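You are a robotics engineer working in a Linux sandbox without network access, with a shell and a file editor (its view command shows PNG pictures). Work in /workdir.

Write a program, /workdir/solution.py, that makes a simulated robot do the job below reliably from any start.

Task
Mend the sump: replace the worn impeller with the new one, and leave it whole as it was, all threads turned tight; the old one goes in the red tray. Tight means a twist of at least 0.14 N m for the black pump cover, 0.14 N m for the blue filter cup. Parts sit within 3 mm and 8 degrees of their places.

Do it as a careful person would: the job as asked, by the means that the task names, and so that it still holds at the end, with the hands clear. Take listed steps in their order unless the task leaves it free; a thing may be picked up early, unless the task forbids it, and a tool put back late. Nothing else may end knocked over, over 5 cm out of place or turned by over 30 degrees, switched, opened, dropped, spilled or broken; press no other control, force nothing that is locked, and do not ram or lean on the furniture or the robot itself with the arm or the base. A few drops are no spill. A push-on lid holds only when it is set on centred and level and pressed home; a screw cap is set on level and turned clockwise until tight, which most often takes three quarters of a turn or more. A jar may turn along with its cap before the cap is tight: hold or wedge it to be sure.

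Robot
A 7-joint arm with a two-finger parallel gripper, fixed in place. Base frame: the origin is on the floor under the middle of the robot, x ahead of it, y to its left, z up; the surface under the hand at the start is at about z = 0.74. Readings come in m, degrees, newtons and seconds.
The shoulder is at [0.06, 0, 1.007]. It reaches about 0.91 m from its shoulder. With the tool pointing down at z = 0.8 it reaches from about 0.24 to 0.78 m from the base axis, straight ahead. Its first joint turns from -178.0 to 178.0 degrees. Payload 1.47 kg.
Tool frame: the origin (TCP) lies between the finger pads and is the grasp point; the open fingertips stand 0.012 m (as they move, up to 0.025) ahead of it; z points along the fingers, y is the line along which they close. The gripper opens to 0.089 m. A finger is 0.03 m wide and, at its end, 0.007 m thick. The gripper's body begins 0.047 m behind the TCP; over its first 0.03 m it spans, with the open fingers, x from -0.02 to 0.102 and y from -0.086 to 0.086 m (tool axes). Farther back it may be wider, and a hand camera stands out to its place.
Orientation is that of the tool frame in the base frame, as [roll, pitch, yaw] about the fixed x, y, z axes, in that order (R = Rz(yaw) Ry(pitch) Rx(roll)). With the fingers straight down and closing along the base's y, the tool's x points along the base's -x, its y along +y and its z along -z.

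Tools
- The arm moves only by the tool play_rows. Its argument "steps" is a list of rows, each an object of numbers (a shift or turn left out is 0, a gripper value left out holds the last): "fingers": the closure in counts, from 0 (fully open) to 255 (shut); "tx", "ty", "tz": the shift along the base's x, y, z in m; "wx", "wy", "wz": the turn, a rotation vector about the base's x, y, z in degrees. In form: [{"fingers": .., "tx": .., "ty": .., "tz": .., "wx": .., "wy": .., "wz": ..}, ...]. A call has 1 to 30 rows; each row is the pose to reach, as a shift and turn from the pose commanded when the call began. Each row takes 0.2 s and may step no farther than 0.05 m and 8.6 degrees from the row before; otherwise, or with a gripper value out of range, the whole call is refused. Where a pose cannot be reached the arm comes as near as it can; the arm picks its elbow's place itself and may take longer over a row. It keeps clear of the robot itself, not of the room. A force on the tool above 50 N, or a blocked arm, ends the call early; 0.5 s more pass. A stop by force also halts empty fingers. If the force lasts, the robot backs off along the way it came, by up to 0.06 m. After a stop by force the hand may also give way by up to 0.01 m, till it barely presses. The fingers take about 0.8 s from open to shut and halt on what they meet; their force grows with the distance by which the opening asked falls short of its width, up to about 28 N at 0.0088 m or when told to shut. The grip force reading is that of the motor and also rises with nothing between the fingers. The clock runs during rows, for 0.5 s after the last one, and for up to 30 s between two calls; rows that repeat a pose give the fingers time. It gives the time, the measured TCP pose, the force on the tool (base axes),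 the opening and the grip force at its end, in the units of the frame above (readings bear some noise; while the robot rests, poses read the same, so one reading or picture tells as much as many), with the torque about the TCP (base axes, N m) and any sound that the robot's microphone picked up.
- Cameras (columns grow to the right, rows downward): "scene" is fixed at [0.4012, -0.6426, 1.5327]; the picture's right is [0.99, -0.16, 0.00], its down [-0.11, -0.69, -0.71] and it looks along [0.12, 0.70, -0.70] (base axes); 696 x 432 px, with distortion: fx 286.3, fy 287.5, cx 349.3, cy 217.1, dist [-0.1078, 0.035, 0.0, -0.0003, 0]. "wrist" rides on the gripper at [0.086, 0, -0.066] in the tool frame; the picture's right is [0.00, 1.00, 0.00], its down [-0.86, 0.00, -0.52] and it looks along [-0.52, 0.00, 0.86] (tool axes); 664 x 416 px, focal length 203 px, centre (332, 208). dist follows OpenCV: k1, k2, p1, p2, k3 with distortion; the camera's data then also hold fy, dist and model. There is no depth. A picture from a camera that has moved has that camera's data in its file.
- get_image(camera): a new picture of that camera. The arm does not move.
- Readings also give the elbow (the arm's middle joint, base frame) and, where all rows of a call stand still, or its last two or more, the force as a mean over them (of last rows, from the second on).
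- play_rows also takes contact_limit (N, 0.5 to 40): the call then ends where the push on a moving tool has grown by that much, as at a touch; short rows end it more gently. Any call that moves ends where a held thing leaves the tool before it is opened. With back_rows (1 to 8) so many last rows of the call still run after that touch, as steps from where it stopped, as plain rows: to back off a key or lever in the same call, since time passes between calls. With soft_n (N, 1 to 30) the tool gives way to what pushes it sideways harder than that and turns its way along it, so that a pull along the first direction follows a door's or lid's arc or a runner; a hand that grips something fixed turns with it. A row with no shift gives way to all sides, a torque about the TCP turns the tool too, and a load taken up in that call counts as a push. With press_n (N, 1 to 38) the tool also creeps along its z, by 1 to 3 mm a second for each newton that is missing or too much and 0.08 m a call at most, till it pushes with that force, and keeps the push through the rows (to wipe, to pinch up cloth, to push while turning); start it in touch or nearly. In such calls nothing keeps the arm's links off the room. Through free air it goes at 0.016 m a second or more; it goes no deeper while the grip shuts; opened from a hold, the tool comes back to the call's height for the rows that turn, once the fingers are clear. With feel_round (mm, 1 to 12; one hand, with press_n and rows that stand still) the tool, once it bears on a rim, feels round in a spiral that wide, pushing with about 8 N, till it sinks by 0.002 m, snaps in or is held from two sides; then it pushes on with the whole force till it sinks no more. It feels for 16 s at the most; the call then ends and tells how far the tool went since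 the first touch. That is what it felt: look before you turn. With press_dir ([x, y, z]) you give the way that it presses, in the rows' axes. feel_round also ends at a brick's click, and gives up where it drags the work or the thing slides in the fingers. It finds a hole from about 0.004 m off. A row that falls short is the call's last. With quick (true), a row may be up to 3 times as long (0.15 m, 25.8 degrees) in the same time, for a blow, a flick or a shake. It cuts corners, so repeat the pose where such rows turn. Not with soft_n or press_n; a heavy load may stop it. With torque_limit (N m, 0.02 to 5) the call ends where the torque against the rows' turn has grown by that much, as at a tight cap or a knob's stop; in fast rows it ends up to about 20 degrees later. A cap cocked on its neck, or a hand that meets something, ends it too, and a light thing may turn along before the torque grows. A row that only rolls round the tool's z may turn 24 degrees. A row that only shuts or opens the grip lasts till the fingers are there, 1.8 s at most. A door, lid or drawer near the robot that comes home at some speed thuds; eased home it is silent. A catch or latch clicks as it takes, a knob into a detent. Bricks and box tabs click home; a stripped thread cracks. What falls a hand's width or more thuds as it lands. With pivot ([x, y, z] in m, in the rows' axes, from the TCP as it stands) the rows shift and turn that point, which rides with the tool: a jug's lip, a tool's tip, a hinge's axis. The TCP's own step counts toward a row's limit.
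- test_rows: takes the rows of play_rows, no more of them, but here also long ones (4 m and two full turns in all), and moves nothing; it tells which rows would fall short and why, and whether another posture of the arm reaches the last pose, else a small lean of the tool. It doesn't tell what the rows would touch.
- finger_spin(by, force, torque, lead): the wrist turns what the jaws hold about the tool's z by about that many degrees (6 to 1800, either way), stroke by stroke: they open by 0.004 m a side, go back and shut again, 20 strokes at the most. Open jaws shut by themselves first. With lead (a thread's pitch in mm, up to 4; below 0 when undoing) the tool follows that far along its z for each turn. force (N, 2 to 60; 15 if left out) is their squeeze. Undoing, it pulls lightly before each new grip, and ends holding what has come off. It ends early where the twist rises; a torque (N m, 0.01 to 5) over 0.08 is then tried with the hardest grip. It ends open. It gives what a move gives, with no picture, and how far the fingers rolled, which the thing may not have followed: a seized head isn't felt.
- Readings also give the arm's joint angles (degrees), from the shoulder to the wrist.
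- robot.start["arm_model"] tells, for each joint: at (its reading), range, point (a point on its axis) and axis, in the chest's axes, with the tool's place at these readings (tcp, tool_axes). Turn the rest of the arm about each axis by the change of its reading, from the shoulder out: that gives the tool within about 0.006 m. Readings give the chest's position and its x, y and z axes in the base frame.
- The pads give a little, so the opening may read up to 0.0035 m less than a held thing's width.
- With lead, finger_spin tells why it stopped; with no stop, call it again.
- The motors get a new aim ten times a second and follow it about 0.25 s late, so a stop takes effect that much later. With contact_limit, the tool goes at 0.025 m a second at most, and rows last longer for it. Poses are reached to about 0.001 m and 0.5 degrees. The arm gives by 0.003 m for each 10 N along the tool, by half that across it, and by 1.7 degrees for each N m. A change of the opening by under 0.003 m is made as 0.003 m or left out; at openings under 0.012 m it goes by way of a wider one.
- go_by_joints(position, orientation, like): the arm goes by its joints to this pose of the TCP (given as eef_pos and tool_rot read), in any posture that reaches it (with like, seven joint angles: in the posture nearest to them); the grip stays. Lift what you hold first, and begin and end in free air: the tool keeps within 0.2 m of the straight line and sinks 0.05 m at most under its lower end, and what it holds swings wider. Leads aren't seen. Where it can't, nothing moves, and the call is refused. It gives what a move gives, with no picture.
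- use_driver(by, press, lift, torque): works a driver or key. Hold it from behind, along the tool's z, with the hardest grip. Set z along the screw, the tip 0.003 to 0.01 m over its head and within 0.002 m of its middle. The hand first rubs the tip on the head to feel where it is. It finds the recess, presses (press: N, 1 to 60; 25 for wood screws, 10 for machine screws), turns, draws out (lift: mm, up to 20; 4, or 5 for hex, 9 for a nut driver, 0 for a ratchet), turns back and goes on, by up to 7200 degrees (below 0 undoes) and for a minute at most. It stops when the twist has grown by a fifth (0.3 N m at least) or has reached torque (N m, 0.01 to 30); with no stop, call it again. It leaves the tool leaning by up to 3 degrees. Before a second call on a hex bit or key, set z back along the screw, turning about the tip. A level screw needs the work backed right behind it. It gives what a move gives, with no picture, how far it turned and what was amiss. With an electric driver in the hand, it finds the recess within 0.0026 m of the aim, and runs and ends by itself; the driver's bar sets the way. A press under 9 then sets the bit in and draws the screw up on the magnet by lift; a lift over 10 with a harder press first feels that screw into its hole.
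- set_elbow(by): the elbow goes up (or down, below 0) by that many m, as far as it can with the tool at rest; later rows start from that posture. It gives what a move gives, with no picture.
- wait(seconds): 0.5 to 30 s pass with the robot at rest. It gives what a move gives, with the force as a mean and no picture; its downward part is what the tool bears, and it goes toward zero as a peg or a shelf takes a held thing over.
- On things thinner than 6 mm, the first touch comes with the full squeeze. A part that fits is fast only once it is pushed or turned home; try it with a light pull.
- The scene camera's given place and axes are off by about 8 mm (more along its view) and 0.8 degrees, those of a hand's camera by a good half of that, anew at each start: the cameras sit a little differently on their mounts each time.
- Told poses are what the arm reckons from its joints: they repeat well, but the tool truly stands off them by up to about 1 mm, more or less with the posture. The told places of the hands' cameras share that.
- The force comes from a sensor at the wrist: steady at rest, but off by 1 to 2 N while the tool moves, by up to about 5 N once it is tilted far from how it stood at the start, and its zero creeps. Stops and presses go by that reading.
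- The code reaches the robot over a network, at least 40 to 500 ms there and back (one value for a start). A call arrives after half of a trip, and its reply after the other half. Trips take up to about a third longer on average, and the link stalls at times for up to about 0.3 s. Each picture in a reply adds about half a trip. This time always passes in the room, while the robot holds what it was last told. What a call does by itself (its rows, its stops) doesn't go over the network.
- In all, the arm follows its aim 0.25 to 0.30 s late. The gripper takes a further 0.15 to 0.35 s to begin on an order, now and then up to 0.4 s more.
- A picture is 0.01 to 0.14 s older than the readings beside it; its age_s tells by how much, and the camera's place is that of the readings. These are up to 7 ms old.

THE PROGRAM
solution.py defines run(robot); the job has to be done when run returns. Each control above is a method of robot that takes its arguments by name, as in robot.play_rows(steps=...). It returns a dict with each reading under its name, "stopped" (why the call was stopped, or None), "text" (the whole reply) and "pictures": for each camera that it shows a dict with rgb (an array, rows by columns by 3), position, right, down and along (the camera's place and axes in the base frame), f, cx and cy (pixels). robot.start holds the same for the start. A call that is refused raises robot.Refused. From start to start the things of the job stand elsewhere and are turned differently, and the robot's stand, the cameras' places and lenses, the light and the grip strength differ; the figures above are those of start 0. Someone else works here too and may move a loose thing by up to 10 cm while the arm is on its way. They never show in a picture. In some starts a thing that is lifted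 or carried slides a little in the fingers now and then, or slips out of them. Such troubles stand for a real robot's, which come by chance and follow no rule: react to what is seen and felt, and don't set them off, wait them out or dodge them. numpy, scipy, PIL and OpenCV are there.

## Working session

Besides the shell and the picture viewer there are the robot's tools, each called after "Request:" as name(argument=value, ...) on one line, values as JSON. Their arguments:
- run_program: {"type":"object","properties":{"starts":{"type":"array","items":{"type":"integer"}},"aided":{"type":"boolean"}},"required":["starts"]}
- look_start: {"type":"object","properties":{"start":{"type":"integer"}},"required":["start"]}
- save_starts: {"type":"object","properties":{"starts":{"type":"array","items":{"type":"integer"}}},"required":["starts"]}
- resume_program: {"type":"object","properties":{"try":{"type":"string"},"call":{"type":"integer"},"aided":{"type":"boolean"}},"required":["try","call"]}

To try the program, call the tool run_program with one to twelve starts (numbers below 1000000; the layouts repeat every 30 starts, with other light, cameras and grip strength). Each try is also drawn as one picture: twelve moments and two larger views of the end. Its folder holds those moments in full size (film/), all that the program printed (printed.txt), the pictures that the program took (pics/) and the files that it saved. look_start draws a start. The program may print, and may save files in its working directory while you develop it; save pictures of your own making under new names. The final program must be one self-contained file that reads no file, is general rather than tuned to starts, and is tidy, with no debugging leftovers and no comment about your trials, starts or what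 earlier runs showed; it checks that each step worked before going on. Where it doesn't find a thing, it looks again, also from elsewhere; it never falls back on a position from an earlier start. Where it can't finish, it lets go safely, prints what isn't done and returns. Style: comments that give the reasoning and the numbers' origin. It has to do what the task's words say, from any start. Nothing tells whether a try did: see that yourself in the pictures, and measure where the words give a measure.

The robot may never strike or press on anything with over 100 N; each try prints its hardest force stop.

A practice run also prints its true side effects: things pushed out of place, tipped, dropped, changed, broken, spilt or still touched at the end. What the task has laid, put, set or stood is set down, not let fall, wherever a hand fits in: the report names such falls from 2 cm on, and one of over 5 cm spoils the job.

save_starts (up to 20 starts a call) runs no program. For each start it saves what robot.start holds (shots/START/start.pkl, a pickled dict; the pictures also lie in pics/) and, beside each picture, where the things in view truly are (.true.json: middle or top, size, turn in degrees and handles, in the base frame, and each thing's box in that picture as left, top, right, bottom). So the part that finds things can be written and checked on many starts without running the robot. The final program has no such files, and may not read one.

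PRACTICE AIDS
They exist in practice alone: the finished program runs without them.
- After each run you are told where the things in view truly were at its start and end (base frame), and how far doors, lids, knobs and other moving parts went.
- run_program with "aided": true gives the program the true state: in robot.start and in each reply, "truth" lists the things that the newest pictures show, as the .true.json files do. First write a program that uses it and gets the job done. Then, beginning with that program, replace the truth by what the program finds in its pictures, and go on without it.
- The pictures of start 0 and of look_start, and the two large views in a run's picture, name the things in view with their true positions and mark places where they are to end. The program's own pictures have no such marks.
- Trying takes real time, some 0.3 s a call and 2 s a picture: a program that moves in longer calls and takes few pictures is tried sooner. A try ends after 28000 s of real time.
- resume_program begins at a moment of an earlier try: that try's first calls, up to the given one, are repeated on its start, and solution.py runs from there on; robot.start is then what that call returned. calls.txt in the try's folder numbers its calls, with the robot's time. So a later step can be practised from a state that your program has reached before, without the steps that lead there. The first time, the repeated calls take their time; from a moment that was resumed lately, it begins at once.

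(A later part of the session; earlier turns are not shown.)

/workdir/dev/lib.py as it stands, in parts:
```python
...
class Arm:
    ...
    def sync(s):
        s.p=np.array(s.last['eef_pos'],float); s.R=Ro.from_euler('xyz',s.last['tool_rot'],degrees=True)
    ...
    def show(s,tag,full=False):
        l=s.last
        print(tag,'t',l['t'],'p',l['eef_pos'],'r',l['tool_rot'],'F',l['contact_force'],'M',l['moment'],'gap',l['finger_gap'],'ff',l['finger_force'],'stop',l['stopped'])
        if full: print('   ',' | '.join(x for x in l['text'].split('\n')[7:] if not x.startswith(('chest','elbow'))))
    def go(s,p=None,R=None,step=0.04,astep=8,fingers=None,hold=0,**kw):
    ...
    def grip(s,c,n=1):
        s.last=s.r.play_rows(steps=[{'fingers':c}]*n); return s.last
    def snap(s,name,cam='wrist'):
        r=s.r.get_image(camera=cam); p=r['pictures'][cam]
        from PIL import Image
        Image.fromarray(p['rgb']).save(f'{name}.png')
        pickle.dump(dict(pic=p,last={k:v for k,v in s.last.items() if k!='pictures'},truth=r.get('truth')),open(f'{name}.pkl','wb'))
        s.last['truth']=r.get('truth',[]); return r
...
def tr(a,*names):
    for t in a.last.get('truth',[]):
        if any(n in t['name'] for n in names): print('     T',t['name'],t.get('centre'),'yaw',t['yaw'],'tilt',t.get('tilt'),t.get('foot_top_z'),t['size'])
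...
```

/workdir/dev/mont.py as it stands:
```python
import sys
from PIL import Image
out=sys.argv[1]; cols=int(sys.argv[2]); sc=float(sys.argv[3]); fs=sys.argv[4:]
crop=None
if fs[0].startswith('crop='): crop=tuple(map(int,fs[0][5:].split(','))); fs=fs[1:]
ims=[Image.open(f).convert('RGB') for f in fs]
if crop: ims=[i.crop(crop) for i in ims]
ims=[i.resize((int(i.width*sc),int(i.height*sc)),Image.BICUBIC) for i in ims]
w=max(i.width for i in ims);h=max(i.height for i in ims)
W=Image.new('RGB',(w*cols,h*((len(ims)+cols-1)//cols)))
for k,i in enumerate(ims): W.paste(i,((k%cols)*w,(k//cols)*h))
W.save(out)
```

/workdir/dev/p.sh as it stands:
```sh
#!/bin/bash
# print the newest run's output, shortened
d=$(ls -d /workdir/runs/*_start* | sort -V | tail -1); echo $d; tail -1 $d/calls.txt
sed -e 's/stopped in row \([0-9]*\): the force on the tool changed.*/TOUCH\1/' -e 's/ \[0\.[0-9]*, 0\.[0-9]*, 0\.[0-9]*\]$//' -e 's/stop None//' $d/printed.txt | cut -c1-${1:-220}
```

```bash
cd /workdir; dev/p.sh | sed -e 's/T [a-z]* [a-z]* [a-z]*//' -e 's/gap.*ff/ff/' | cut -c1-250
```

```text
/workdir/runs/017_start4
543 812.5 s play_rows
   fine [[0.0, -1.2, -0.3], [0.0, 0.2, -0.4]] [ 0.   0.2 -0.4]
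   fine [[0.2, 0.8, -0.3], [-0.7, -0.6, 0.3], [0.7, 0.5, -0.4]] [-0.5  0.1  0.8]
     [0.462, -0.261, 0.749] yaw -91.0 tilt 0 [0.74, 0.758]
   fine [[-0.5, -0.4, 0.7], [-0.2, 0.7, -0.2], [0.7, -0.4, 0.2]] [-0.2 -0.5 -0.4]
scr 0.003 0 t 580.9 p [0.6539, -0.0596, 0.8734] r [-179.6, -0.3, -89.8] F [-0.7, 0.1, 0.5] M [-0.01, 0.02, 0.0] ff 27.8 stop TOUCH1
     [0.654, -0.059, 0.853] yaw -90.0 tilt 0 [0.844, 0.863]
   fine [[0.4, 0.8, 0.2], [-0.1, -0.4, 0.4], [0.0, -0.3, -0.2]] [ 0.  -0.3 -0.1]
scr 0 0.002 t 587.0 p [0.6495, -0.06, 0.857] r [-179.6, 0.0, -90.0] F [0.4, -2.2, -1.1] M [-0.05, -0.02, 0.0] ff 27.7 stop TOUCH2
     [0.65, -0.059, 0.837] yaw -90.0 tilt 3 [0.823, 0.851]
   fine [[0.0, -2.4, 0.6], [-0.5, 1.1, -0.5], [0.7, -0.6, 0.0]] [-0.2  0.5  0.8]
scr 0.001 0 t 592.7 p [0.6511, -0.0602, 0.8716] r [-179.8, 0.0, -90.0] F [-1.1, 0.4, 0.2] M [-0.03, -0.01, 0.0] ff 28.1 stop TOUCH1
     [0.652, -0.059, 0.851] yaw -90.0 tilt 3 [0.838, 0.865]
   fine [[-0.4, 0.4, 0.6], [0.3, -0.9, -0.9], [-0.3, 0.3, 0.1]] [-0.2  0.3  0.4]
scr 0 0 t 599.6 p [0.6502, -0.0603, 0.8411] r [-179.8, 0.0, -90.0] F [-0.9, -0.1, 0.6] M [-0.05, -0.13, 0.02] ff 27.9 stop TOUCH2
     [0.65, -0.06, 0.821] yaw -90.0 tilt 0 [0.812, 0.83]
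     [0.65, -0.06, 0.821] yaw -90.0 tilt 0 [0.812, 0.83]
   fine [[0.2, -0.4, 0.6], [0.4, -0.3, 0.1], [-0.9, 0.9, -1.1]] [ 0.4 -0.3  0.2]
      [0.521, 0.24, 0.769] yaw 90.0 tilt 0 [0.74, 0.798]
   fine [[0.5, -0.9, 0.5], [0.2, 0.5, 0.5], [0.3, 0.4, -0.5]] [-0.9 -0.9 -0.4]
cup 0.003 0 t 627.8 p [0.5867, -0.0599, 0.8806] r [-179.8, -0.2, 89.9] F [-0.9, 0.1, -0.1] M [-0.03, -0.04, 0.0] ff 27.8 stop TOUCH1
      [0.587, -0.059, 0.841] yaw -90.0 tilt 0 [0.812, 0.87]
   fine [[-0.2, -0.3, 0.0], [-0.6, 0.0, -0.3], [0.2, 0.0, 0.0]] [0.2 0.  0. ]
cup 0 0.002 t 633.7 p [0.5838, -0.0588, 0.8538] r [-179.8, 0.0, 89.9] F [-0.5, -1.2, 0.5] M [-0.11, -0.01, -0.01] ff 28.3 stop TOUCH2
      [0.584, -0.058, 0.814] yaw -90.0 tilt 0 [0.785, 0.843]
   fine [[-0.2, -1.0, 0.7], [-0.2, 0.1, -0.5]] [-0.2  0.1 -0.5]
cup 0.001 0 t 639.2 p [0.5837, -0.0613, 0.849] r [-179.7, 0.0, 89.8] F [-2.9, -1.1, 2.3] M [-0.11, 0.03, -0.01] ff 27.7 stop TOUCH2
      [0.584, -0.06, 0.809] yaw -90.0 tilt 0 [0.78, 0.838]
   fine [[-1.1, -1.4, 0.1], [-0.1, 0.1, 0.0]] [-0.1  0.1  0. ]
cup 0 0 t 644.3 p [0.5836, -0.0611, 0.851] r [-179.9, -0.1, 89.9] F [0.0, -0.1, 0.8] M [-0.05, -0.02, -0.01] ff 28.0 stop TOUCH2
      [0.584, -0.06, 0.809] yaw -90.0 tilt 0 [0.78, 0.838]
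90 t 648.6 p [0.5831, -0.0605, 0.85] r [-179.9, 0.1, 0.2] F [-4.9, 0.7, 4.9] M [-0.02, -0.03, 0.03] ff 28.0 
      [0.584, -0.06, 0.808] yaw -180.0 tilt 0 [0.779, 0.837]
180 t 651.8 p [0.5837, -0.0599, 0.8489] r [179.9, -0.1, -89.9] F [-4.8, 0.6, 5.4] M [-0.03, -0.03, 0.03] ff 27.5 
      [0.584, -0.06, 0.807] yaw 90.0 tilt 0 [0.778, 0.836]
   fine [[-0.2, -0.8, -0.3], [-0.2, 0.1, 0.2]] [-0.2  0.1  0.2]
re t 662.5 p [0.5836, -0.0598, 0.8489] r [179.9, -0.1, 89.9] F [-2.4, 0.2, 0.5] M [-0.03, 0.01, -0.01] ff 28.1 
315 t 666.7 p [0.584, -0.0608, 0.8473] r [179.7, -0.1, -45.1] F [-0.3, -2.8, 0.4] M [-0.01, -0.03, 0.02] ff 28.2 
      [0.584, -0.06, 0.806] yaw -45.0 tilt 0 [0.777, 0.835]
tl t 674.9 p [0.5837, -0.0608, 0.8468] r [179.6, -0.2, -91.0] F [-0.8, -0.7, 0.2] M [-0.09, -0.06, 0.13] ff 27.7 stop stopped in row 25: the torque grew by the amount asked; the commanded pose is now the measur
    joint angles: [11.6, 20.4, -19.5, 112.6, 8.6, 48.7, 78.5] | joints allow a turn about the tool's z of: [130.0, -270.0] | stopped in row 25: the torque grew by the amount asked; the commanded pose is now the measured 
      [0.584, -0.06, 0.805] yaw -91.0 tilt 0 [0.776, 0.834]
more t 676.3 p [0.5837, -0.0608, 0.8468] r [179.7, -0.2, -91.5] F [-0.6, -0.8, 0.3] M [-0.03, -0.07, 0.84] ff 28.1 
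      [0.584, -0.06, 0.805] yaw -91.0 tilt 0 [0.776, 0.834]
      [0.584, -0.06, 0.805] yaw -91.0 tilt 0 [0.776, 0.834]
   fine [[-0.2, 0.3, 0.1], [0.1, 0.4, -0.1], [0.2, -0.9, 0.2]] [0.1 0.8 0.2]
   fine [[0.2, 0.3, -0.2], [0.2, 0.2, -0.1]] [ 0.2  0.2 -0.1]
ring 0.003 0 t 698.8 p [0.6533, -0.0605, 0.9079] r [-179.9, -0.1, -90.0] F [-1.0, 0.3, 0.4] M [-0.04, -0.02, 0.01] ff 27.3 stop TOUCH1
      [0.654, -0.06, 0.887] yaw -90.0 tilt 0 [0.881, 0.893]
   fine [[0.1, -0.6, 0.4], [-0.2, -0.3, 0.0], [-0.2, -0.3, 0.0]] [-0.3  0.7 -1. ]
ring 0 0.002 t 705.5 p [0.6496, -0.0596, 0.8764] r [-179.9, -0.1, -89.9] F [-0.3, -1.1, 0.1] M [-0.04, -0.06, -0.01] ff 27.9 stop TOUCH2
      [0.65, -0.06, 0.856] yaw -90.0 tilt 0 [0.85, 0.862]
   fine [[-0.1, -0.6, 0.1], [-0.1, 0.5, 0.1], [-0.1, -0.7, 0.4]] [0.1 0.4 0.3]
ring 0.001 0 t 712.2 p [0.6505, -0.0603, 0.8967] r [-179.9, -0.1, -89.9] F [-1.0, 0.1, 0.2] M [0.01, -0.02, 0.0] ff 27.6 stop TOUCH2
      [0.651, -0.06, 0.876] yaw -90.0 tilt 0 [0.87, 0.882]
   fine [[0.3, 0.2, -0.2], [0.3, 0.3, 0.0], [-0.9, -1.0, -0.1]] [0.2 0.1 0.2]
ring 0 0 t 719.6 p [0.6499, -0.0603, 0.8706] r [-179.9, -0.1, -90.0] F [-0.4, 0.0, 0.2] M [0.0, -0.07, 0.0] ff 27.6 stop TOUCH2
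      [0.65, -0.061, 0.85] yaw -90.0 tilt 0 [0.844, 0.856]
      [0.65, -0.061, 0.85] yaw -90.0 tilt 0 [0.844, 0.856]
   fine [[-0.9, -0.3, -0.6], [0.7, -0.1, 0.2], [-0.6, -0.3, 0.0]] [ 0.1  0.5 -0.4]
   fine [[1.4, 0.0, -1.1], [-0.6, -0.3, 0.2], [0.1, -0.2, 0.3]] [ 0.1 -0.2  0.3]
arm 0.003 0 t 745.3 p [0.652, -0.0603, 0.8978] r [-180.0, -0.1, -90.0] F [-1.6, 0.2, 0.0] M [-0.05, -0.02, 0.0] ff 27.8 stop TOUCH1
      [0.652, -0.06, 0.88] yaw -90.0 tilt 0 [0.872, 0.888]
   fine [[-0.6, 0.3, 0.0], [-0.7, 0.5, -0.3], [0.4, -0.9, 0.0]] [0.3 0.4 0.4]
arm 0 0.002 t 751.6 p [0.6505, -0.0592, 0.8968] r [-179.8, -0.3, -90.1] F [-1.2, -1.4, 0.1] M [-0.07, -0.04, 0.0] ff 27.8 stop TOUCH1
      [0.651, -0.059, 0.879] yaw -90.0 tilt 0 [0.87, 0.888]
   fine [[0.4, -1.2, 0.9], [0.2, 0.2, -0.2]] [ 0.2  0.2 -0.2]
arm 0.001 0 t 755.6 p [0.651, -0.0603, 0.8972] r [-180.0, 0.1, -90.1] F [-1.7, -0.2, -0.4] M [0.0, -0.02, -0.01] ff 28.0 stop TOUCH1
      [0.651, -0.06, 0.879] yaw -90.0 tilt 0 [0.87, 0.887]
   fine [[0.5, 0.1, 0.6], [-1.0, -0.1, -1.1], [0.3, 0.0, 0.4]] [ 0.3 -0.3  0. ]
arm 0 0 t 762.2 p [0.6497, -0.0599, 0.8822] r [-179.9, 0.1, -90.1] F [-0.4, 0.0, 0.6] M [-0.03, -0.04, 0.0] ff 27.5 stop TOUCH1
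      [0.65, -0.06, 0.864] yaw -90.0 tilt 0 [0.856, 0.872]
      [0.65, -0.06, 0.864] yaw -90.0 tilt 0 [0.856, 0.872]
   fine [[-1.0, 1.3, -0.4], [0.8, -0.1, 0.7], [0.6, -1.2, 0.4]] [-0.5  0.6 -0.2]
   fine [[-0.5, 0.7, -0.7], [-0.2, -0.3, 0.7], [-0.1, -0.2, 0.0]] [-0.1 -0.2  0. ]
cap 0.003 0 t 786.4 p [0.6531, -0.0599, 0.9114] r [-179.9, 0.1, -90.1] F [-0.1, 0.1, 0.4] M [-0.02, -0.05, 0.0] ff 28.0 stop TOUCH1
      [0.654, -0.059, 0.893] yaw -90.0 tilt 0 [0.884, 0.901]
   fine [[1.0, 0.0, 0.7], [-0.2, -0.1, -0.4]] [-0.2 -0.1 -0.4]
cap 0 0.002 t 789.9 p [0.6505, -0.0592, 0.9101] r [-179.9, 0.1, -90.1] F [-1.1, -0.6, 0.4] M [-0.04, -0.04, 0.0] ff 28.0 stop TOUCH1
      [0.651, -0.059, 0.891] yaw -90.0 tilt 0 [0.883, 0.9]
   fine [[0.2, -1.2, -1.0], [0.2, 0.0, 0.5]] [0.2 0.  0.5]
cap 0.001 0 t 793.2 p [0.6505, -0.0602, 0.9094] r [-179.9, 0.1, -90.1] F [-1.1, -0.1, 0.3] M [-0.02, -0.04, 0.01] ff 28.0 stop TOUCH1
      [0.651, -0.06, 0.891] yaw -90.0 tilt 0 [0.882, 0.899]
   fine [[-0.7, 0.0, -0.6], [-0.8, 0.0, -0.3], [0.3, 0.0, 0.5]] [ 0.2 -0.1 -0.3]
cap 0 0 t 798.9 p [0.6498, -0.0603, 0.9021] r [-179.9, 0.2, -90.1] F [-0.5, -0.3, 1.0] M [-0.01, -0.04, 0.01] ff 27.6 stop TOUCH1
      [0.65, -0.06, 0.883] yaw -90.0 tilt 1 [0.874, 0.892]
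press t 800.3 p [0.6498, -0.0603, 0.902] r [-179.8, 0.1, -90.1] F [-1.2, -1.2, 3.1] M [-0.02, 0.0, 0.0] ff 27.8 
      [0.65, -0.06, 0.883] yaw -90.0 tilt 1 [0.874, 0.892]
press t 801.7 p [0.65, -0.0604, 0.9019] r [-179.7, 0.1, -90.1] F [-2.8, -1.1, 6.1] M [0.0, 0.01, -0.01] ff 27.8 
      [0.65, -0.06, 0.883] yaw -90.0 tilt 1 [0.874, 0.891]
press t 803.1 p [0.6501, -0.0605, 0.9019] r [-179.7, 0.1, -90.1] F [-4.8, -1.1, 9.1] M [0.04, 0.05, 0.0] ff 28.5 
      [0.65, -0.06, 0.883] yaw -90.0 tilt 1 [0.874, 0.891]
press t 804.5 p [0.6501, -0.0606, 0.9018] r [-179.7, 0.1, -90.1] F [-6.5, -0.7, 12.2] M [0.01, 0.1, 0.0] ff 27.9 
      [0.65, -0.06, 0.883] yaw -90.0 tilt 1 [0.874, 0.891]
press t 805.9 p [0.6501, -0.0606, 0.9018] r [-179.6, 0.1, -90.1] F [-8.2, -0.3, 15.1] M [0.01, 0.15, 0.0] ff 27.9 
      [0.65, -0.06, 0.883] yaw -90.0 tilt 1 [0.874, 0.891]
press t 807.3 p [0.6501, -0.0606, 0.9017] r [-179.6, 0.1, -90.1] F [-9.8, -0.2, 18.0] M [0.03, 0.2, 0.0] ff 27.9 
      [0.65, -0.06, 0.883] yaw -90.0 tilt 1 [0.874, 0.891]
press t 808.8 p [0.6501, -0.0606, 0.9016] r [-179.6, 0.1, -90.1] F [-11.5, 0.2, 20.9] M [-0.02, 0.23, 0.01] ff 27.9 
      [0.65, -0.06, 0.882] yaw -90.0 tilt 1 [0.874, 0.891]
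      [0.65, -0.06, 0.883] yaw -90.0 tilt 0 [0.874, 0.891]
```

```bash
cd /workdir; cat >> dev/lib.py <<'E'
def extra(a):
    print('      >',' | '.join(x for x in a.last['text'].split('\n')[7:] if not x.startswith(('chest','elbow','joint','finger_force')))[:400])
def rows(a,n=1,**kw):
    a.last=a.r.play_rows(steps=[{}]*n if 'fingers' not in kw else [{'fingers':kw.pop('fingers')}]*n,**kw); a.sync()
E
cat > dev/e11.py <<'E'
def run(robot):
    a=Arm(robot); ys=-0.06; Y=-90
    a.snap('first')
    a.go([0.65,ys,0.901]); a.grip(255); a.show('g')
    for k in range(4):
        a.go(a.p+[0,0,0.0015],hold=2); a.show('pull'); extra(a); tr(a,'cap')
    for dx,dy,F in [(0.002,0,8),(0,0.002,15),(-0.0015,0.0015,30)]:
        a.go([0.65,ys,0.92]); a.go([0.65+dx,ys+dy,0.914])
        a.last=robot.play_rows(steps=[{'tz':0.0}]*5,press_n=F,feel_round=4); a.sync(); a.show(f'feel {dx} {dy} {F}'); extra(a); tr(a,'cap')
        for k in range(3):
            a.go(a.pos+[0,0,0.0] if k==0 else a.p+[0,0,0.002],hold=2); a.show('pull'); extra(a); tr(a,'cap')
E
cat dev/lib.py dev/e11.py > solution.py
```

```text
(no output)
```

Request:
resume_program(try="017_start4", call=543, aided=true)

```text
start 4: the program ran to its end; ended at 861 s after 25 calls; force stops 0; side effects: sump clip is still touched; picture: runs/018_start4/film.png
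truly, at the start (base frame, m): new impeller middle [0.607, -0.344, 0.752], turned 100.0 degrees; steel screen middle [0.65, -0.06, 0.821], turned -90.0 degrees; yellow bearing ring middle [0.65, -0.06, 0.85], turned -90.0 degrees; grey spray arm middle [0.65, -0.06, 0.864], turned -90.0 degrees; black pump cover middle [0.65, -0.06, 0.83], turned -90.0 degrees; blue filter cup middle [0.584, -0.06, 0.805], turned -90.0 degrees; red hub cap middle [0.65, -0.06, 0.882], turned -90.0 degrees; sump tray top [0.76, 0.24, 0.744], turned -90.0 degrees
truly, at the end (base frame, m): steel screen middle [0.65, -0.061, 0.821], turned -91.0 degrees; yellow bearing ring middle [0.65, -0.061, 0.85], turned -90.0 degrees; grey spray arm middle [0.65, -0.06, 0.864], turned -90.0 degrees; black pump cover middle [0.65, -0.06, 0.83], turned 90.0 degrees; blue filter cup middle [0.584, -0.06, 0.805], turned -91.0 degrees; red hub cap middle [0.65, -0.06, 0.882], turned -92.0 degrees; red tray middle [0.76, 0.24, 0.752], turned -90.0 degrees; sump leaflet middle [0.855, -0.393, 0.873], turned -98.0 degrees
eel 0 0.002 15 t 839.8 p [0.6499, -0.0593, 0.9009] r [-179.8, 0.0, -90.1] F [-1.0, -0.1, 0.7] M [-0.02, -0.04, -0.01] gap 0.026 ff 28.1 stop stopped in row 5: it sank and bears again, or is held from two sides; the commanded pose is now the measured one
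      > the tool went since the first touch: [-0.0002, -0.0001, -0.0073] | stopped in row 5: it sank and bears again, or is held from two sides; the commanded pose is now the measured one
     T red hub cap [0.65, -0.06, 0.883] yaw -92.0 tilt 0 [0.874, 0.891] [0.026, 0.026, 0.017]
pull t 841.2 p [0.6499, -0.0595, 0.9009] r [-179.8, 0.0, -90.1] F [-0.3, 0.4, 0.9] M [-0.05, -0.02, 0.0] gap 0.026 ff 28.3 stop None
      > 
     T red hub cap [0.65, -0.06, 0.883] yaw -92.0 tilt 0 [0.874, 0.891] [0.026, 0.026, 0.017]
pull t 842.5 p [0.6498, -0.0597, 0.9021] r [-179.8, 0.0, -90.1] F [-0.3, 0.2, 0.0] M [-0.03, -0.03, 0.0] gap 0.026 ff 28.0 stop None
      > 
     T red hub cap [0.65, -0.06, 0.884] yaw -92.0 tilt 0 [0.875, 0.892] [0.026, 0.026, 0.017]
pull t 844.0 p [0.6497, -0.0596, 0.9041] r [-179.8, 0.0, -90.1] F [-0.7, 0.0, 0.0] M [-0.01, -0.11, 0.0] gap 0.026 ff 28.0 stop None
      > 
     T red hub cap [0.65, -0.06, 0.886] yaw -92.0 tilt 0 [0.877, 0.894] [0.026, 0.026, 0.017]
feel -0.0015 0.0015 30 t 856.8 p [0.6493, -0.06, 0.8992] r [-178.9, 0.7, -90.1] F [0.3, -0.5, 0.7] M [-0.05, -0.06, 0.01] gap 0.026 ff 28.0 stop stopped in row 5: it sank and bears again, or is held from two sides; the commanded pose is now the measured one
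      > the tool went since the first touch: [-0.0004, -0.0006, -0.0015] | heard: snap | stopped in row 5: it sank and bears again, or is held from two sides; the commanded pose is now the measured one
     T red hub cap [0.65, -0.06, 0.882] yaw -92.0 tilt 0 [0.873, 0.89] [0.026, 0.026, 0.017]
pull t 858.2 p [0.6493, -0.06, 0.8992] r [-178.9, 0.7, -90.1] F [-0.2, -0.1, 0.2] M [-0.03, -0.04, 0.02] gap 0.026 ff 27.9 stop None
      > 
     T red hub cap [0.65, -0.06, 0.882] yaw -92.0 tilt 0 [0.873, 0.89] [0.026, 0.026, 0.017]
pull t 859.6 p [0.6493, -0.06, 0.8992] r [-178.9, 0.7, -90.1] F [0.9, -0.1, -4.1] M [-0.05, -0.05, 0.04] gap 0.026 ff 28.3 stop None
      > 
     T red hub cap [0.65, -0.06, 0.882] yaw -92.0 tilt 0 [0.873, 0.89] [0.026, 0.026, 0.017]
pull t 861.1 p [0.6493, -0.06, 0.8993] r [-179.0, 0.7, -90.1] F [1.6, -0.3, -9.4] M [-0.04, 0.0, 0.04] gap 0.026 ff 28.0 stop None
      > 
     T red hub cap [0.65, -0.06, 0.882] yaw -92.0 tilt 0 [0.873, 0.89] [0.026, 0.026, 0.017]
```

```bash
cd /workdir; dev/p.sh | head -24 | sed -e 's/T [a-z]* [a-z]* [a-z]*//' -e 's/gap.*ff/ff/' | grep -v '^ *> *$' | cut -c1-200
```

```text
/workdir/runs/018_start4
568 861.1 s play_rows
g t 815.9 p [0.6501, -0.0597, 0.901] r [180.0, 0.1, -90.1] F [-2.1, 0.2, 0.5] M [-0.02, -0.02, -0.01] ff 28.0 
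pull t 817.3 p [0.65, -0.0598, 0.9022] r [-179.9, 0.1, -90.1] F [-0.8, 0.1, -0.1] M [-0.02, -0.04, 0.0] ff 28.5 
      [0.65, -0.06, 0.884] yaw -92.0 tilt 0 [0.875, 0.892]
pull t 818.8 p [0.65, -0.0597, 0.9032] r [179.9, 0.1, -90.1] F [-3.1, -0.1, -0.9] M [0.01, -0.02, -0.01] ff 27.7 
      [0.65, -0.06, 0.885] yaw -92.0 tilt 0 [0.877, 0.894]
pull t 820.2 p [0.65, -0.0598, 0.9056] r [-179.9, 0.1, -90.1] F [-1.2, 0.1, 0.7] M [-0.04, -0.02, 0.0] ff 27.4 
      [0.65, -0.06, 0.887] yaw -92.0 tilt 0 [0.879, 0.896]
pull t 821.6 p [0.6501, -0.0598, 0.9055] r [179.9, 0.1, -90.1] F [-3.0, 0.2, -0.3] M [-0.04, 0.0, 0.0] ff 27.6 
      [0.65, -0.06, 0.887] yaw -92.0 tilt 0 [0.879, 0.896]
feel 0.002 0 8 t 829.7 p [0.6497, -0.0594, 0.9008] r [-179.7, 0.1, -90.1] F [-0.5, 0.0, 1.5] M [-0.02, -0.01, 0.0] ff 27.9 stop stopped in row 5: it sank and bears again, or is held from two sides; th
      > the tool went since the first touch: [-0.0038, 0.0001, -0.0097] | stopped in row 5: it sank and bears again, or is held from two sides; the commanded pose is now the measured one
      [0.65, -0.06, 0.883] yaw -92.0 tilt 0 [0.874, 0.891]
pull t 831.1 p [0.6499, -0.0595, 0.9008] r [-179.6, 0.1, -90.1] F [-0.4, -0.1, 0.8] M [0.01, -0.04, 0.0] ff 27.8 
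      [0.65, -0.06, 0.883] yaw -92.0 tilt 0 [0.874, 0.892]
pull t 832.5 p [0.6495, -0.0596, 0.9023] r [-179.6, 0.1, -90.1] F [-0.2, 0.0, 0.1] M [-0.01, -0.04, 0.0] ff 28.0 
      [0.65, -0.06, 0.884] yaw -92.0 tilt 0 [0.876, 0.893]
```

```bash
cd /workdir; cat > dev/rect.py <<'E'
import pickle,numpy as np,cv2,json
from PIL import Image
tiles=[]
for s in range(30):
    d=pickle.load(open(f'shots/{s}/start.pkl','rb')); p=d['pictures']['wrist']
    ys=[t for t in json.load(open(f'shots/{s}/pics/000_wrist.true.json'))['things'] if t['name']=='steel screen'][0]['centre'][1]
    X,Y=np.meshgrid(np.arange(1.1,0.1,-0.005),ys+np.arange(0.7,-0.8,-0.005),indexing='ij')
    P=np.stack([X,Y,0*X+0.74],-1)-p['position']
    z=P@p['along']; u=p['cx']+p['f']*(P@p['right'])/z; v=p['cy']+p['f']*(P@p['down'])/z
    im=cv2.remap(p['rgb'],u.astype('f4'),v.astype('f4'),cv2.INTER_LINEAR)
    for x in (0.3,0.65,1.0): im[int((1.1-x)/0.005),::3]=(0,255,0)
    for y in (0.4,0,-0.6): im[::3,int((0.7-y)/0.005)]=(0,255,0)
    cv2.putText(im,str(s),(3,14),0,0.5,(255,255,0),1)
    tiles.append(im)
Image.fromarray(np.vstack([np.hstack(tiles[i*5:i*5+5]) for i in range(6)])).save('/tmp/m.png')
E
python3 dev/rect.py
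```

```text
(no output)
```

View /tmp/m.png

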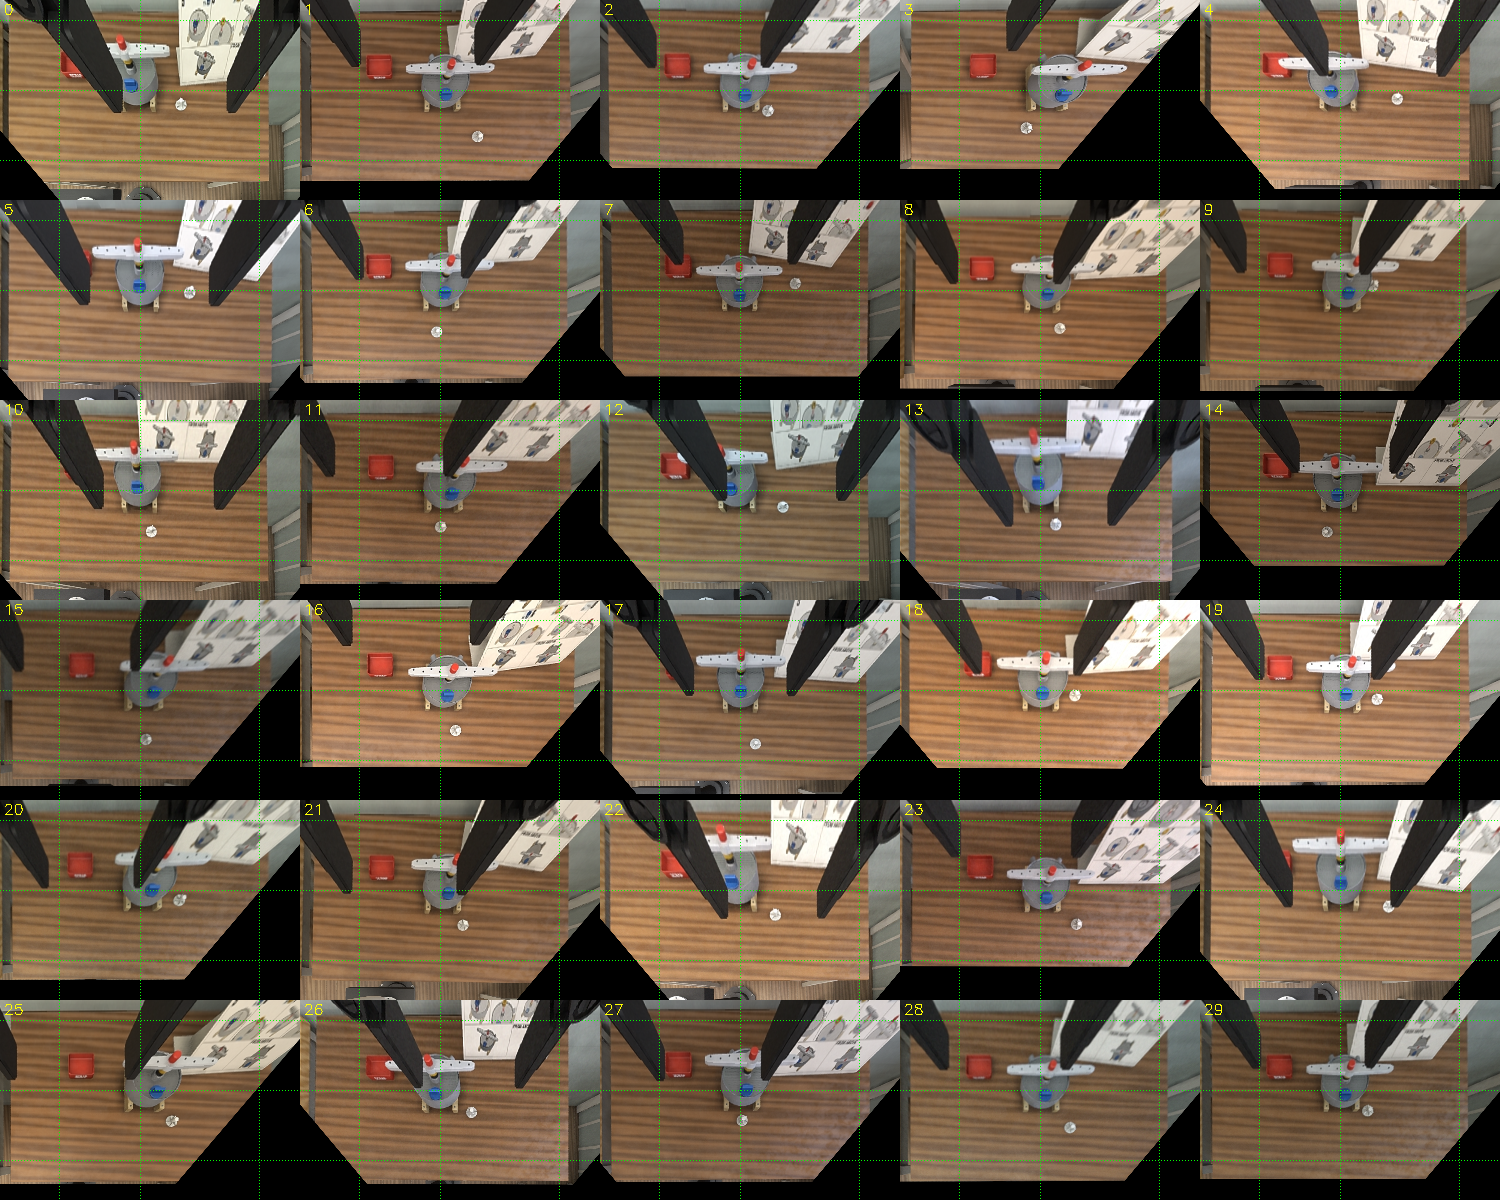

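```bash
cd /workdir
cat > dev/arm.py <<'E'
import numpy as np
from scipy.spatial.transform import Rotation

SHOULDER = np.array([0.06, 0.0, 1.007])
OPEN = 0.0889
def attitude(yaw, lean=(0.0, 0.0)):
    return Rotation.from_rotvec([lean[0], lean[1], 0], degrees=True) * Rotation.from_euler("xyz", [180, 0, yaw], degrees=True)
def bearing(p):
    return np.degrees(np.arctan2(p[1] - SHOULDER[1], p[0] - SHOULDER[0]))
def nearest(angle, to, period=360.0):
    return angle + period * round((to - angle) / period)

class Arm:
    def __init__(self, robot):
        self.robot = robot
        self.now = robot.start
        self.hook = None
        self.yaw = bearing(self.pos) - self.now["joint angles"][6]
        self.adopt()
    @property
    def pos(self): return np.array(self.now["eef_pos"], float)
    @property
    def rot(self): return Rotation.from_euler("xyz", self.now["tool_rot"], degrees=True)
    @property
    def gap(self): return self.now["finger_gap"]
    def adopt(self):
        self.p = self.pos
        z = self.rot.apply([0, 0, 1])
        axis = np.cross([0, 0, -1], z)
        s = np.linalg.norm(axis)
        self.lean = axis[:2] / max(s, 1e-9) * np.degrees(np.arctan2(s, -z[2]))
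        x = (Rotation.from_rotvec([*self.lean, 0], degrees=True).inv() * self.rot).apply([1, 0, 0])
        self.yaw = nearest(np.degrees(np.arctan2(x[1], x[0])), self.yaw)
    def play(self, rows, **kw):
        self.now = self.robot.play_rows(steps=rows, **kw)
        if self.hook: self.hook(self)
        return self.now["stopped"] or ("out of reach" if "out of reach" in self.now["text"] else None)
    def move(self, p=None, yaw=None, lean=None, step=0.04, turn=8.0, rest=0, gap=None, **kw):
        goal = np.r_[self.p if p is None else p, self.yaw if yaw is None else yaw, self.lean if lean is None else lean]
        while True:
            here = np.r_[self.p, self.yaw, self.lean]
            d = goal - here
            n = max(1, int(np.ceil(max(np.linalg.norm(d[:3]) / step, (abs(d[3]) + np.linalg.norm(d[4:])) / turn) - 1e-6)))
            m = min(n, 30 - rest, int(170 / turn))
            back = attitude(here[3], here[4:]).inv()
            rows = []
            for i in [*range(1, m + 1), *[m] * rest]:
                q = here + d * i / n
                w = (attitude(q[3], q[4:]) * back).as_rotvec(degrees=True)
                rows.append(dict(zip(("tx", "ty", "tz", "wx", "wy", "wz"), map(float, [*(q - here)[:3], *w]))))
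                if gap is not None: rows[-1]["fingers"] = closure(gap)
            why = self.play(rows, **kw)
            if why:
                self.yaw = (here[3] + q[3]) / 2
                self.adopt()
                if "row's line" in why and np.linalg.norm(d[:3]) > 1e-6:
                    f = np.dot(self.pos - here[:3], d[:3]) / np.dot(d[:3], d[:3])
                    q = here + d * np.clip(f, 0, 1)
                    self.p, self.yaw, self.lean = q[:3], q[3], q[4:]
                return why
            self.p, self.yaw, self.lean = q[:3], q[3], q[4:]
            if m == n: return None
    def to_z(self, z, **kw): return self.move([self.p[0], self.p[1], z], **kw)
    def fingers(self, gap):
        self.play([{"fingers": closure(gap)}]); return self.gap
def closure(gap): return int(round(255 * (1 - np.clip(gap / OPEN, 0, 1))))
E
cat > dev/e12.py <<'E'
import pickle
NAMES=dict(cap='red hub cap',arm='grey spray arm',ring='yellow bearing ring',cup='blue filter cup',screen='steel screen',cover='black pump cover',worn='worn impeller',new='new impeller',tray='red tray')
G=dict(cap=(.027,.873,.026),arm=(.026,.856,.047),ring=(.0265,.844,.036),cup=(.070,.776,.012),screen=(.030,.812,.042),cover=(.067,.776,.030),worn=(.039,.778,.018),new=(.039,.778,.018))
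def run(robot):
    a=Arm(robot); T={}; st=dict(held=None,ref=None,n=0)
    def upd(tr,tag=''):
        for t in tr:
            for k,n in NAMES.items():
                if t['name']==n:
                    c=np.array(t['centre'])
                    if k==st['held']:
                        o=np.r_[a.rot.inv().apply(c-a.pos)*1000,(t['yaw']-a.yaw+180)%360-180,t['tilt']]
                        if st['ref'] is None: st['ref']=o
                        elif np.abs(o-st['ref'])[:3].max()>1.5 or np.abs(o-st['ref'])[3:].max()>2:
                            print('  SLID',k,'call',st['n'],'t',a.now['t'],np.round(o-st['ref'],1),'gap',a.gap,'tcp',a.pos,a.now['stopped']); st['ref']=o
                    elif k in T and np.linalg.norm(c-T[k]['centre'])>0.005:
                        print('  MOVED',k,'call',st['n'],'t',a.now['t'],T[k]['centre'],T[k]['yaw'],'->',t['centre'],t['yaw'],'tilt',t['tilt'],'tcp',a.pos)
                    T[k]=t
    def hook(a):
        st['n']+=1; upd(a.now['truth'])
        if 'heard' in a.now['text']: print('  ',[l for l in a.now['text'].split('\n') if 'heard' in l],st['n'])
        if a.now['stopped'] and 'as much as' not in a.now['stopped'] and 'amount' not in a.now['stopped'] and 'sank' not in a.now['stopped']: print('  STOP',a.now['stopped'],st['n'])
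    def look(): st['n']+=1; upd(robot.get_image(camera='wrist')['truth'])
    a.hook=hook; upd(robot.start['truth'])
    S=np.array(T['screen']['centre'][:2]); az=bearing(S)
    r=robot.go_by_joints(position=[0.45,S[1]*0.6,1.05],orientation=[180,0,-90],like=[az,0,0,100,0,80,90+az]); a.now=r; a.yaw=-90; a.adopt(); st['n']+=1
    print('joints',r['joint angles'],r['t']); a.move(yaw=-90,lean=(0,0)); look()
    HI=0.93
    def xy(k): return np.array(T[k]['centre'][:2])
    def grab(k,yaw=None):
        off,_,w=G[k]
        for i in range(3):
            a.move([*xy(k),HI],yaw=yaw,gap=w+0.02); p=xy(k); look()
            if np.linalg.norm(p-xy(k))>0.003: continue
            if T[k]['tilt']>5: raise RuntimeError(k+' tilted')
            z=T[k]['foot_top_z'][0]+off
            a.to_z(z+0.03); 
            if np.linalg.norm(p-xy(k))>0.003: a.to_z(HI); continue
            a.to_z(z,contact_limit=5); a.fingers(0); st.update(held=k,ref=None); upd(a.now['truth'])
            if abs(a.gap-w)<0.004: return
            st['held']=None; a.fingers(w+0.02); a.to_z(HI)
        raise RuntimeError('no grip '+k)
    def lost(k):
        if a.gap<G[k][2]-0.004 or a.now['finger_force']<5:
            st['held']=None; look(); print('  LOST',k,T[k]); a.fingers(0.06); a.move(rest=3); a.to_z(HI); look(); print('  lies',T[k]); return True
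    def drop(k): a.fingers(G[k][2]+0.02); st['held']=None
    def park(k,p,yaw=-90):
        a.to_z(HI); look(); a.move([*p,HI],yaw=yaw); a.to_z(0.74+G[k][0]+0.02)
        if lost(k): return
        a.to_z(0.73+G[k][0],contact_limit=3); drop(k); a.to_z(HI)
    def fit(k,p,yaw,top,press=8):
        for i in range(3):
            grab(k,nearest(T[k]['yaw'],-90,180 if k in('cup','arm','new') else 360) if k in('cup','arm','new','screen') else -90); y0=T[k]['yaw']-a.yaw
            a.to_z(HI); look(); a.move([*p,HI],yaw=yaw-nearest(y0,0,180)); a.to_z(top+G[k][0]+0.01)
            if not lost(k): break
        e=p-xy(k); a.move(a.p+[*e,0]); want=G[k][1]+(0.004 if k in('cup','cover') else 0)
        a.to_z(want+G[k][0]-0.002,contact_limit=4); s=f"fit {k} direct {T[k]['foot_top_z'][0]-want:.4f}"
        for i in range(3):
            if T[k]['foot_top_z'][0]-want<0.0015 and (k!='cap' or i): break
            a.play([{'tz':0.0}]*5,press_n=press,feel_round=3); a.adopt(); s+=f" feel {T[k]['foot_top_z'][0]-want:.4f}"
            if T[k]['foot_top_z'][0]-want>0.0015: a.to_z(want+G[k][0]-0.002,contact_limit=6); s+=f" down {T[k]['foot_top_z'][0]-want:.4f}"
        print(s)
    def regrip(k,c,yaw):
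        z=a.pos[2]; st['held']=None; a.fingers(G[k][2]+0.014)
        if k=='cup': a.move([*c,z+0.02])
        a.move(yaw=yaw,lean=(0,0),turn=8); a.move([*c,z]); a.fingers(0); st.update(held=k,ref=None)
    def unscrew(k):
        grab(k,-90); c=xy(k); a.move(a.p+[0,0,0.0001],yaw=-84,rest=2); m=a.now['moment'][2]
        a.move(a.p+[0,0,0.002],yaw=90); regrip(k,c,-90); a.move(a.p+[0,0,0.003],yaw=100); z=a.pos[2]; a.move(a.p+[0,0,0.004]); print('unscrew',k,m,round(a.pos[2]-z,4),a.now['joint angles'])
        a.move(yaw=90)
    def screw(k):
        c=xy(k); y=a.yaw; a.move(a.p+[0,0,-0.002]); a.move(a.p+[0,0,-0.002],yaw=y-180); regrip(k,c,y); a.move(a.p+[0,0,-0.0015],yaw=y-135)
        a.move(a.p+[0,0,-0.0007],yaw=y-200,turn=2,torque_limit=0.22); s=f'screw {k} {y-a.yaw+180:.1f} {a.now["moment"][2]}'
        for i in range(4):
            a.move(yaw=a.yaw-0.5,rest=2); s+=f' {a.now["moment"][2]}'
            if a.now['moment'][2]>0.3: break
        print(s,T[k]['yaw'],T[k]['foot_top_z']); drop(k); a.to_z(HI)
    # parking
    obst=[(S,0.16),(xy('new'),0.07),(S+[0.11,0.3],0.08)]; spot={}
    g=np.array([(x,y) for x in np.arange(0.3,0.7,0.02) for y in S[1]+np.arange(-0.5,0.5,0.02)]); r=np.hypot(g[:,0]-0.06,g[:,1]); g=g[(r>0.30)&(r<0.66)]
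    for k,rad in [('cover',0.07),('screen',0.11),('cup',0.05),('arm',0.05),('ring',0.045),('cap',0.045)]:
        offs=[(0,d) for d in ((-0.13,-0.06,0,0.06,0.13) if k=='arm' else (0,))]
        ok=np.all([np.linalg.norm(g+o-c,axis=1)>rad+R for c,R in obst for o in offs],axis=0)
        p=g[ok][np.argmin(np.linalg.norm(g[ok]-S,axis=1))]; spot[k]=p; obst+=[(p+o,rad) for o in offs]
    try:
        for k in ('cap','arm','ring'): grab(k,-90); park(k,spot[k])
        C=xy('cup'); unscrew('cup'); park('cup',spot['cup']); grab('screen',-90); park('screen',spot['screen']); unscrew('cover'); park('cover',spot['cover'])
        a.move([*S,HI]); look()
        for i in range(3):
            grab('worn',-90); a.to_z(0.88); look(); a.move([0.74,S[1]+0.275,0.85]); 
            if not lost('worn'): break
        a.to_z(0.775,contact_limit=3); drop('worn'); a.to_z(0.85); a.move([0.6,S[1]+0.2,HI])
        fit('new',S,-90,0.792); drop('new'); a.to_z(HI)
        fit('cover',S,90,0.805); screw('cover')
        fit('screen',S,-90,0.844); drop('screen'); a.to_z(HI)
        fit('cup',C,90,0.815); screw('cup')
        for k in ('ring','arm'): fit(k,S,-90,0.884); drop(k); a.to_z(HI)
        fit('cap',S,-90,0.884,36); drop('cap'); a.to_z(HI)
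    except RuntimeError as e: print('ERR',e)
E
cat dev/arm.py dev/e12.py > solution.py
```

```text
(no output)
```

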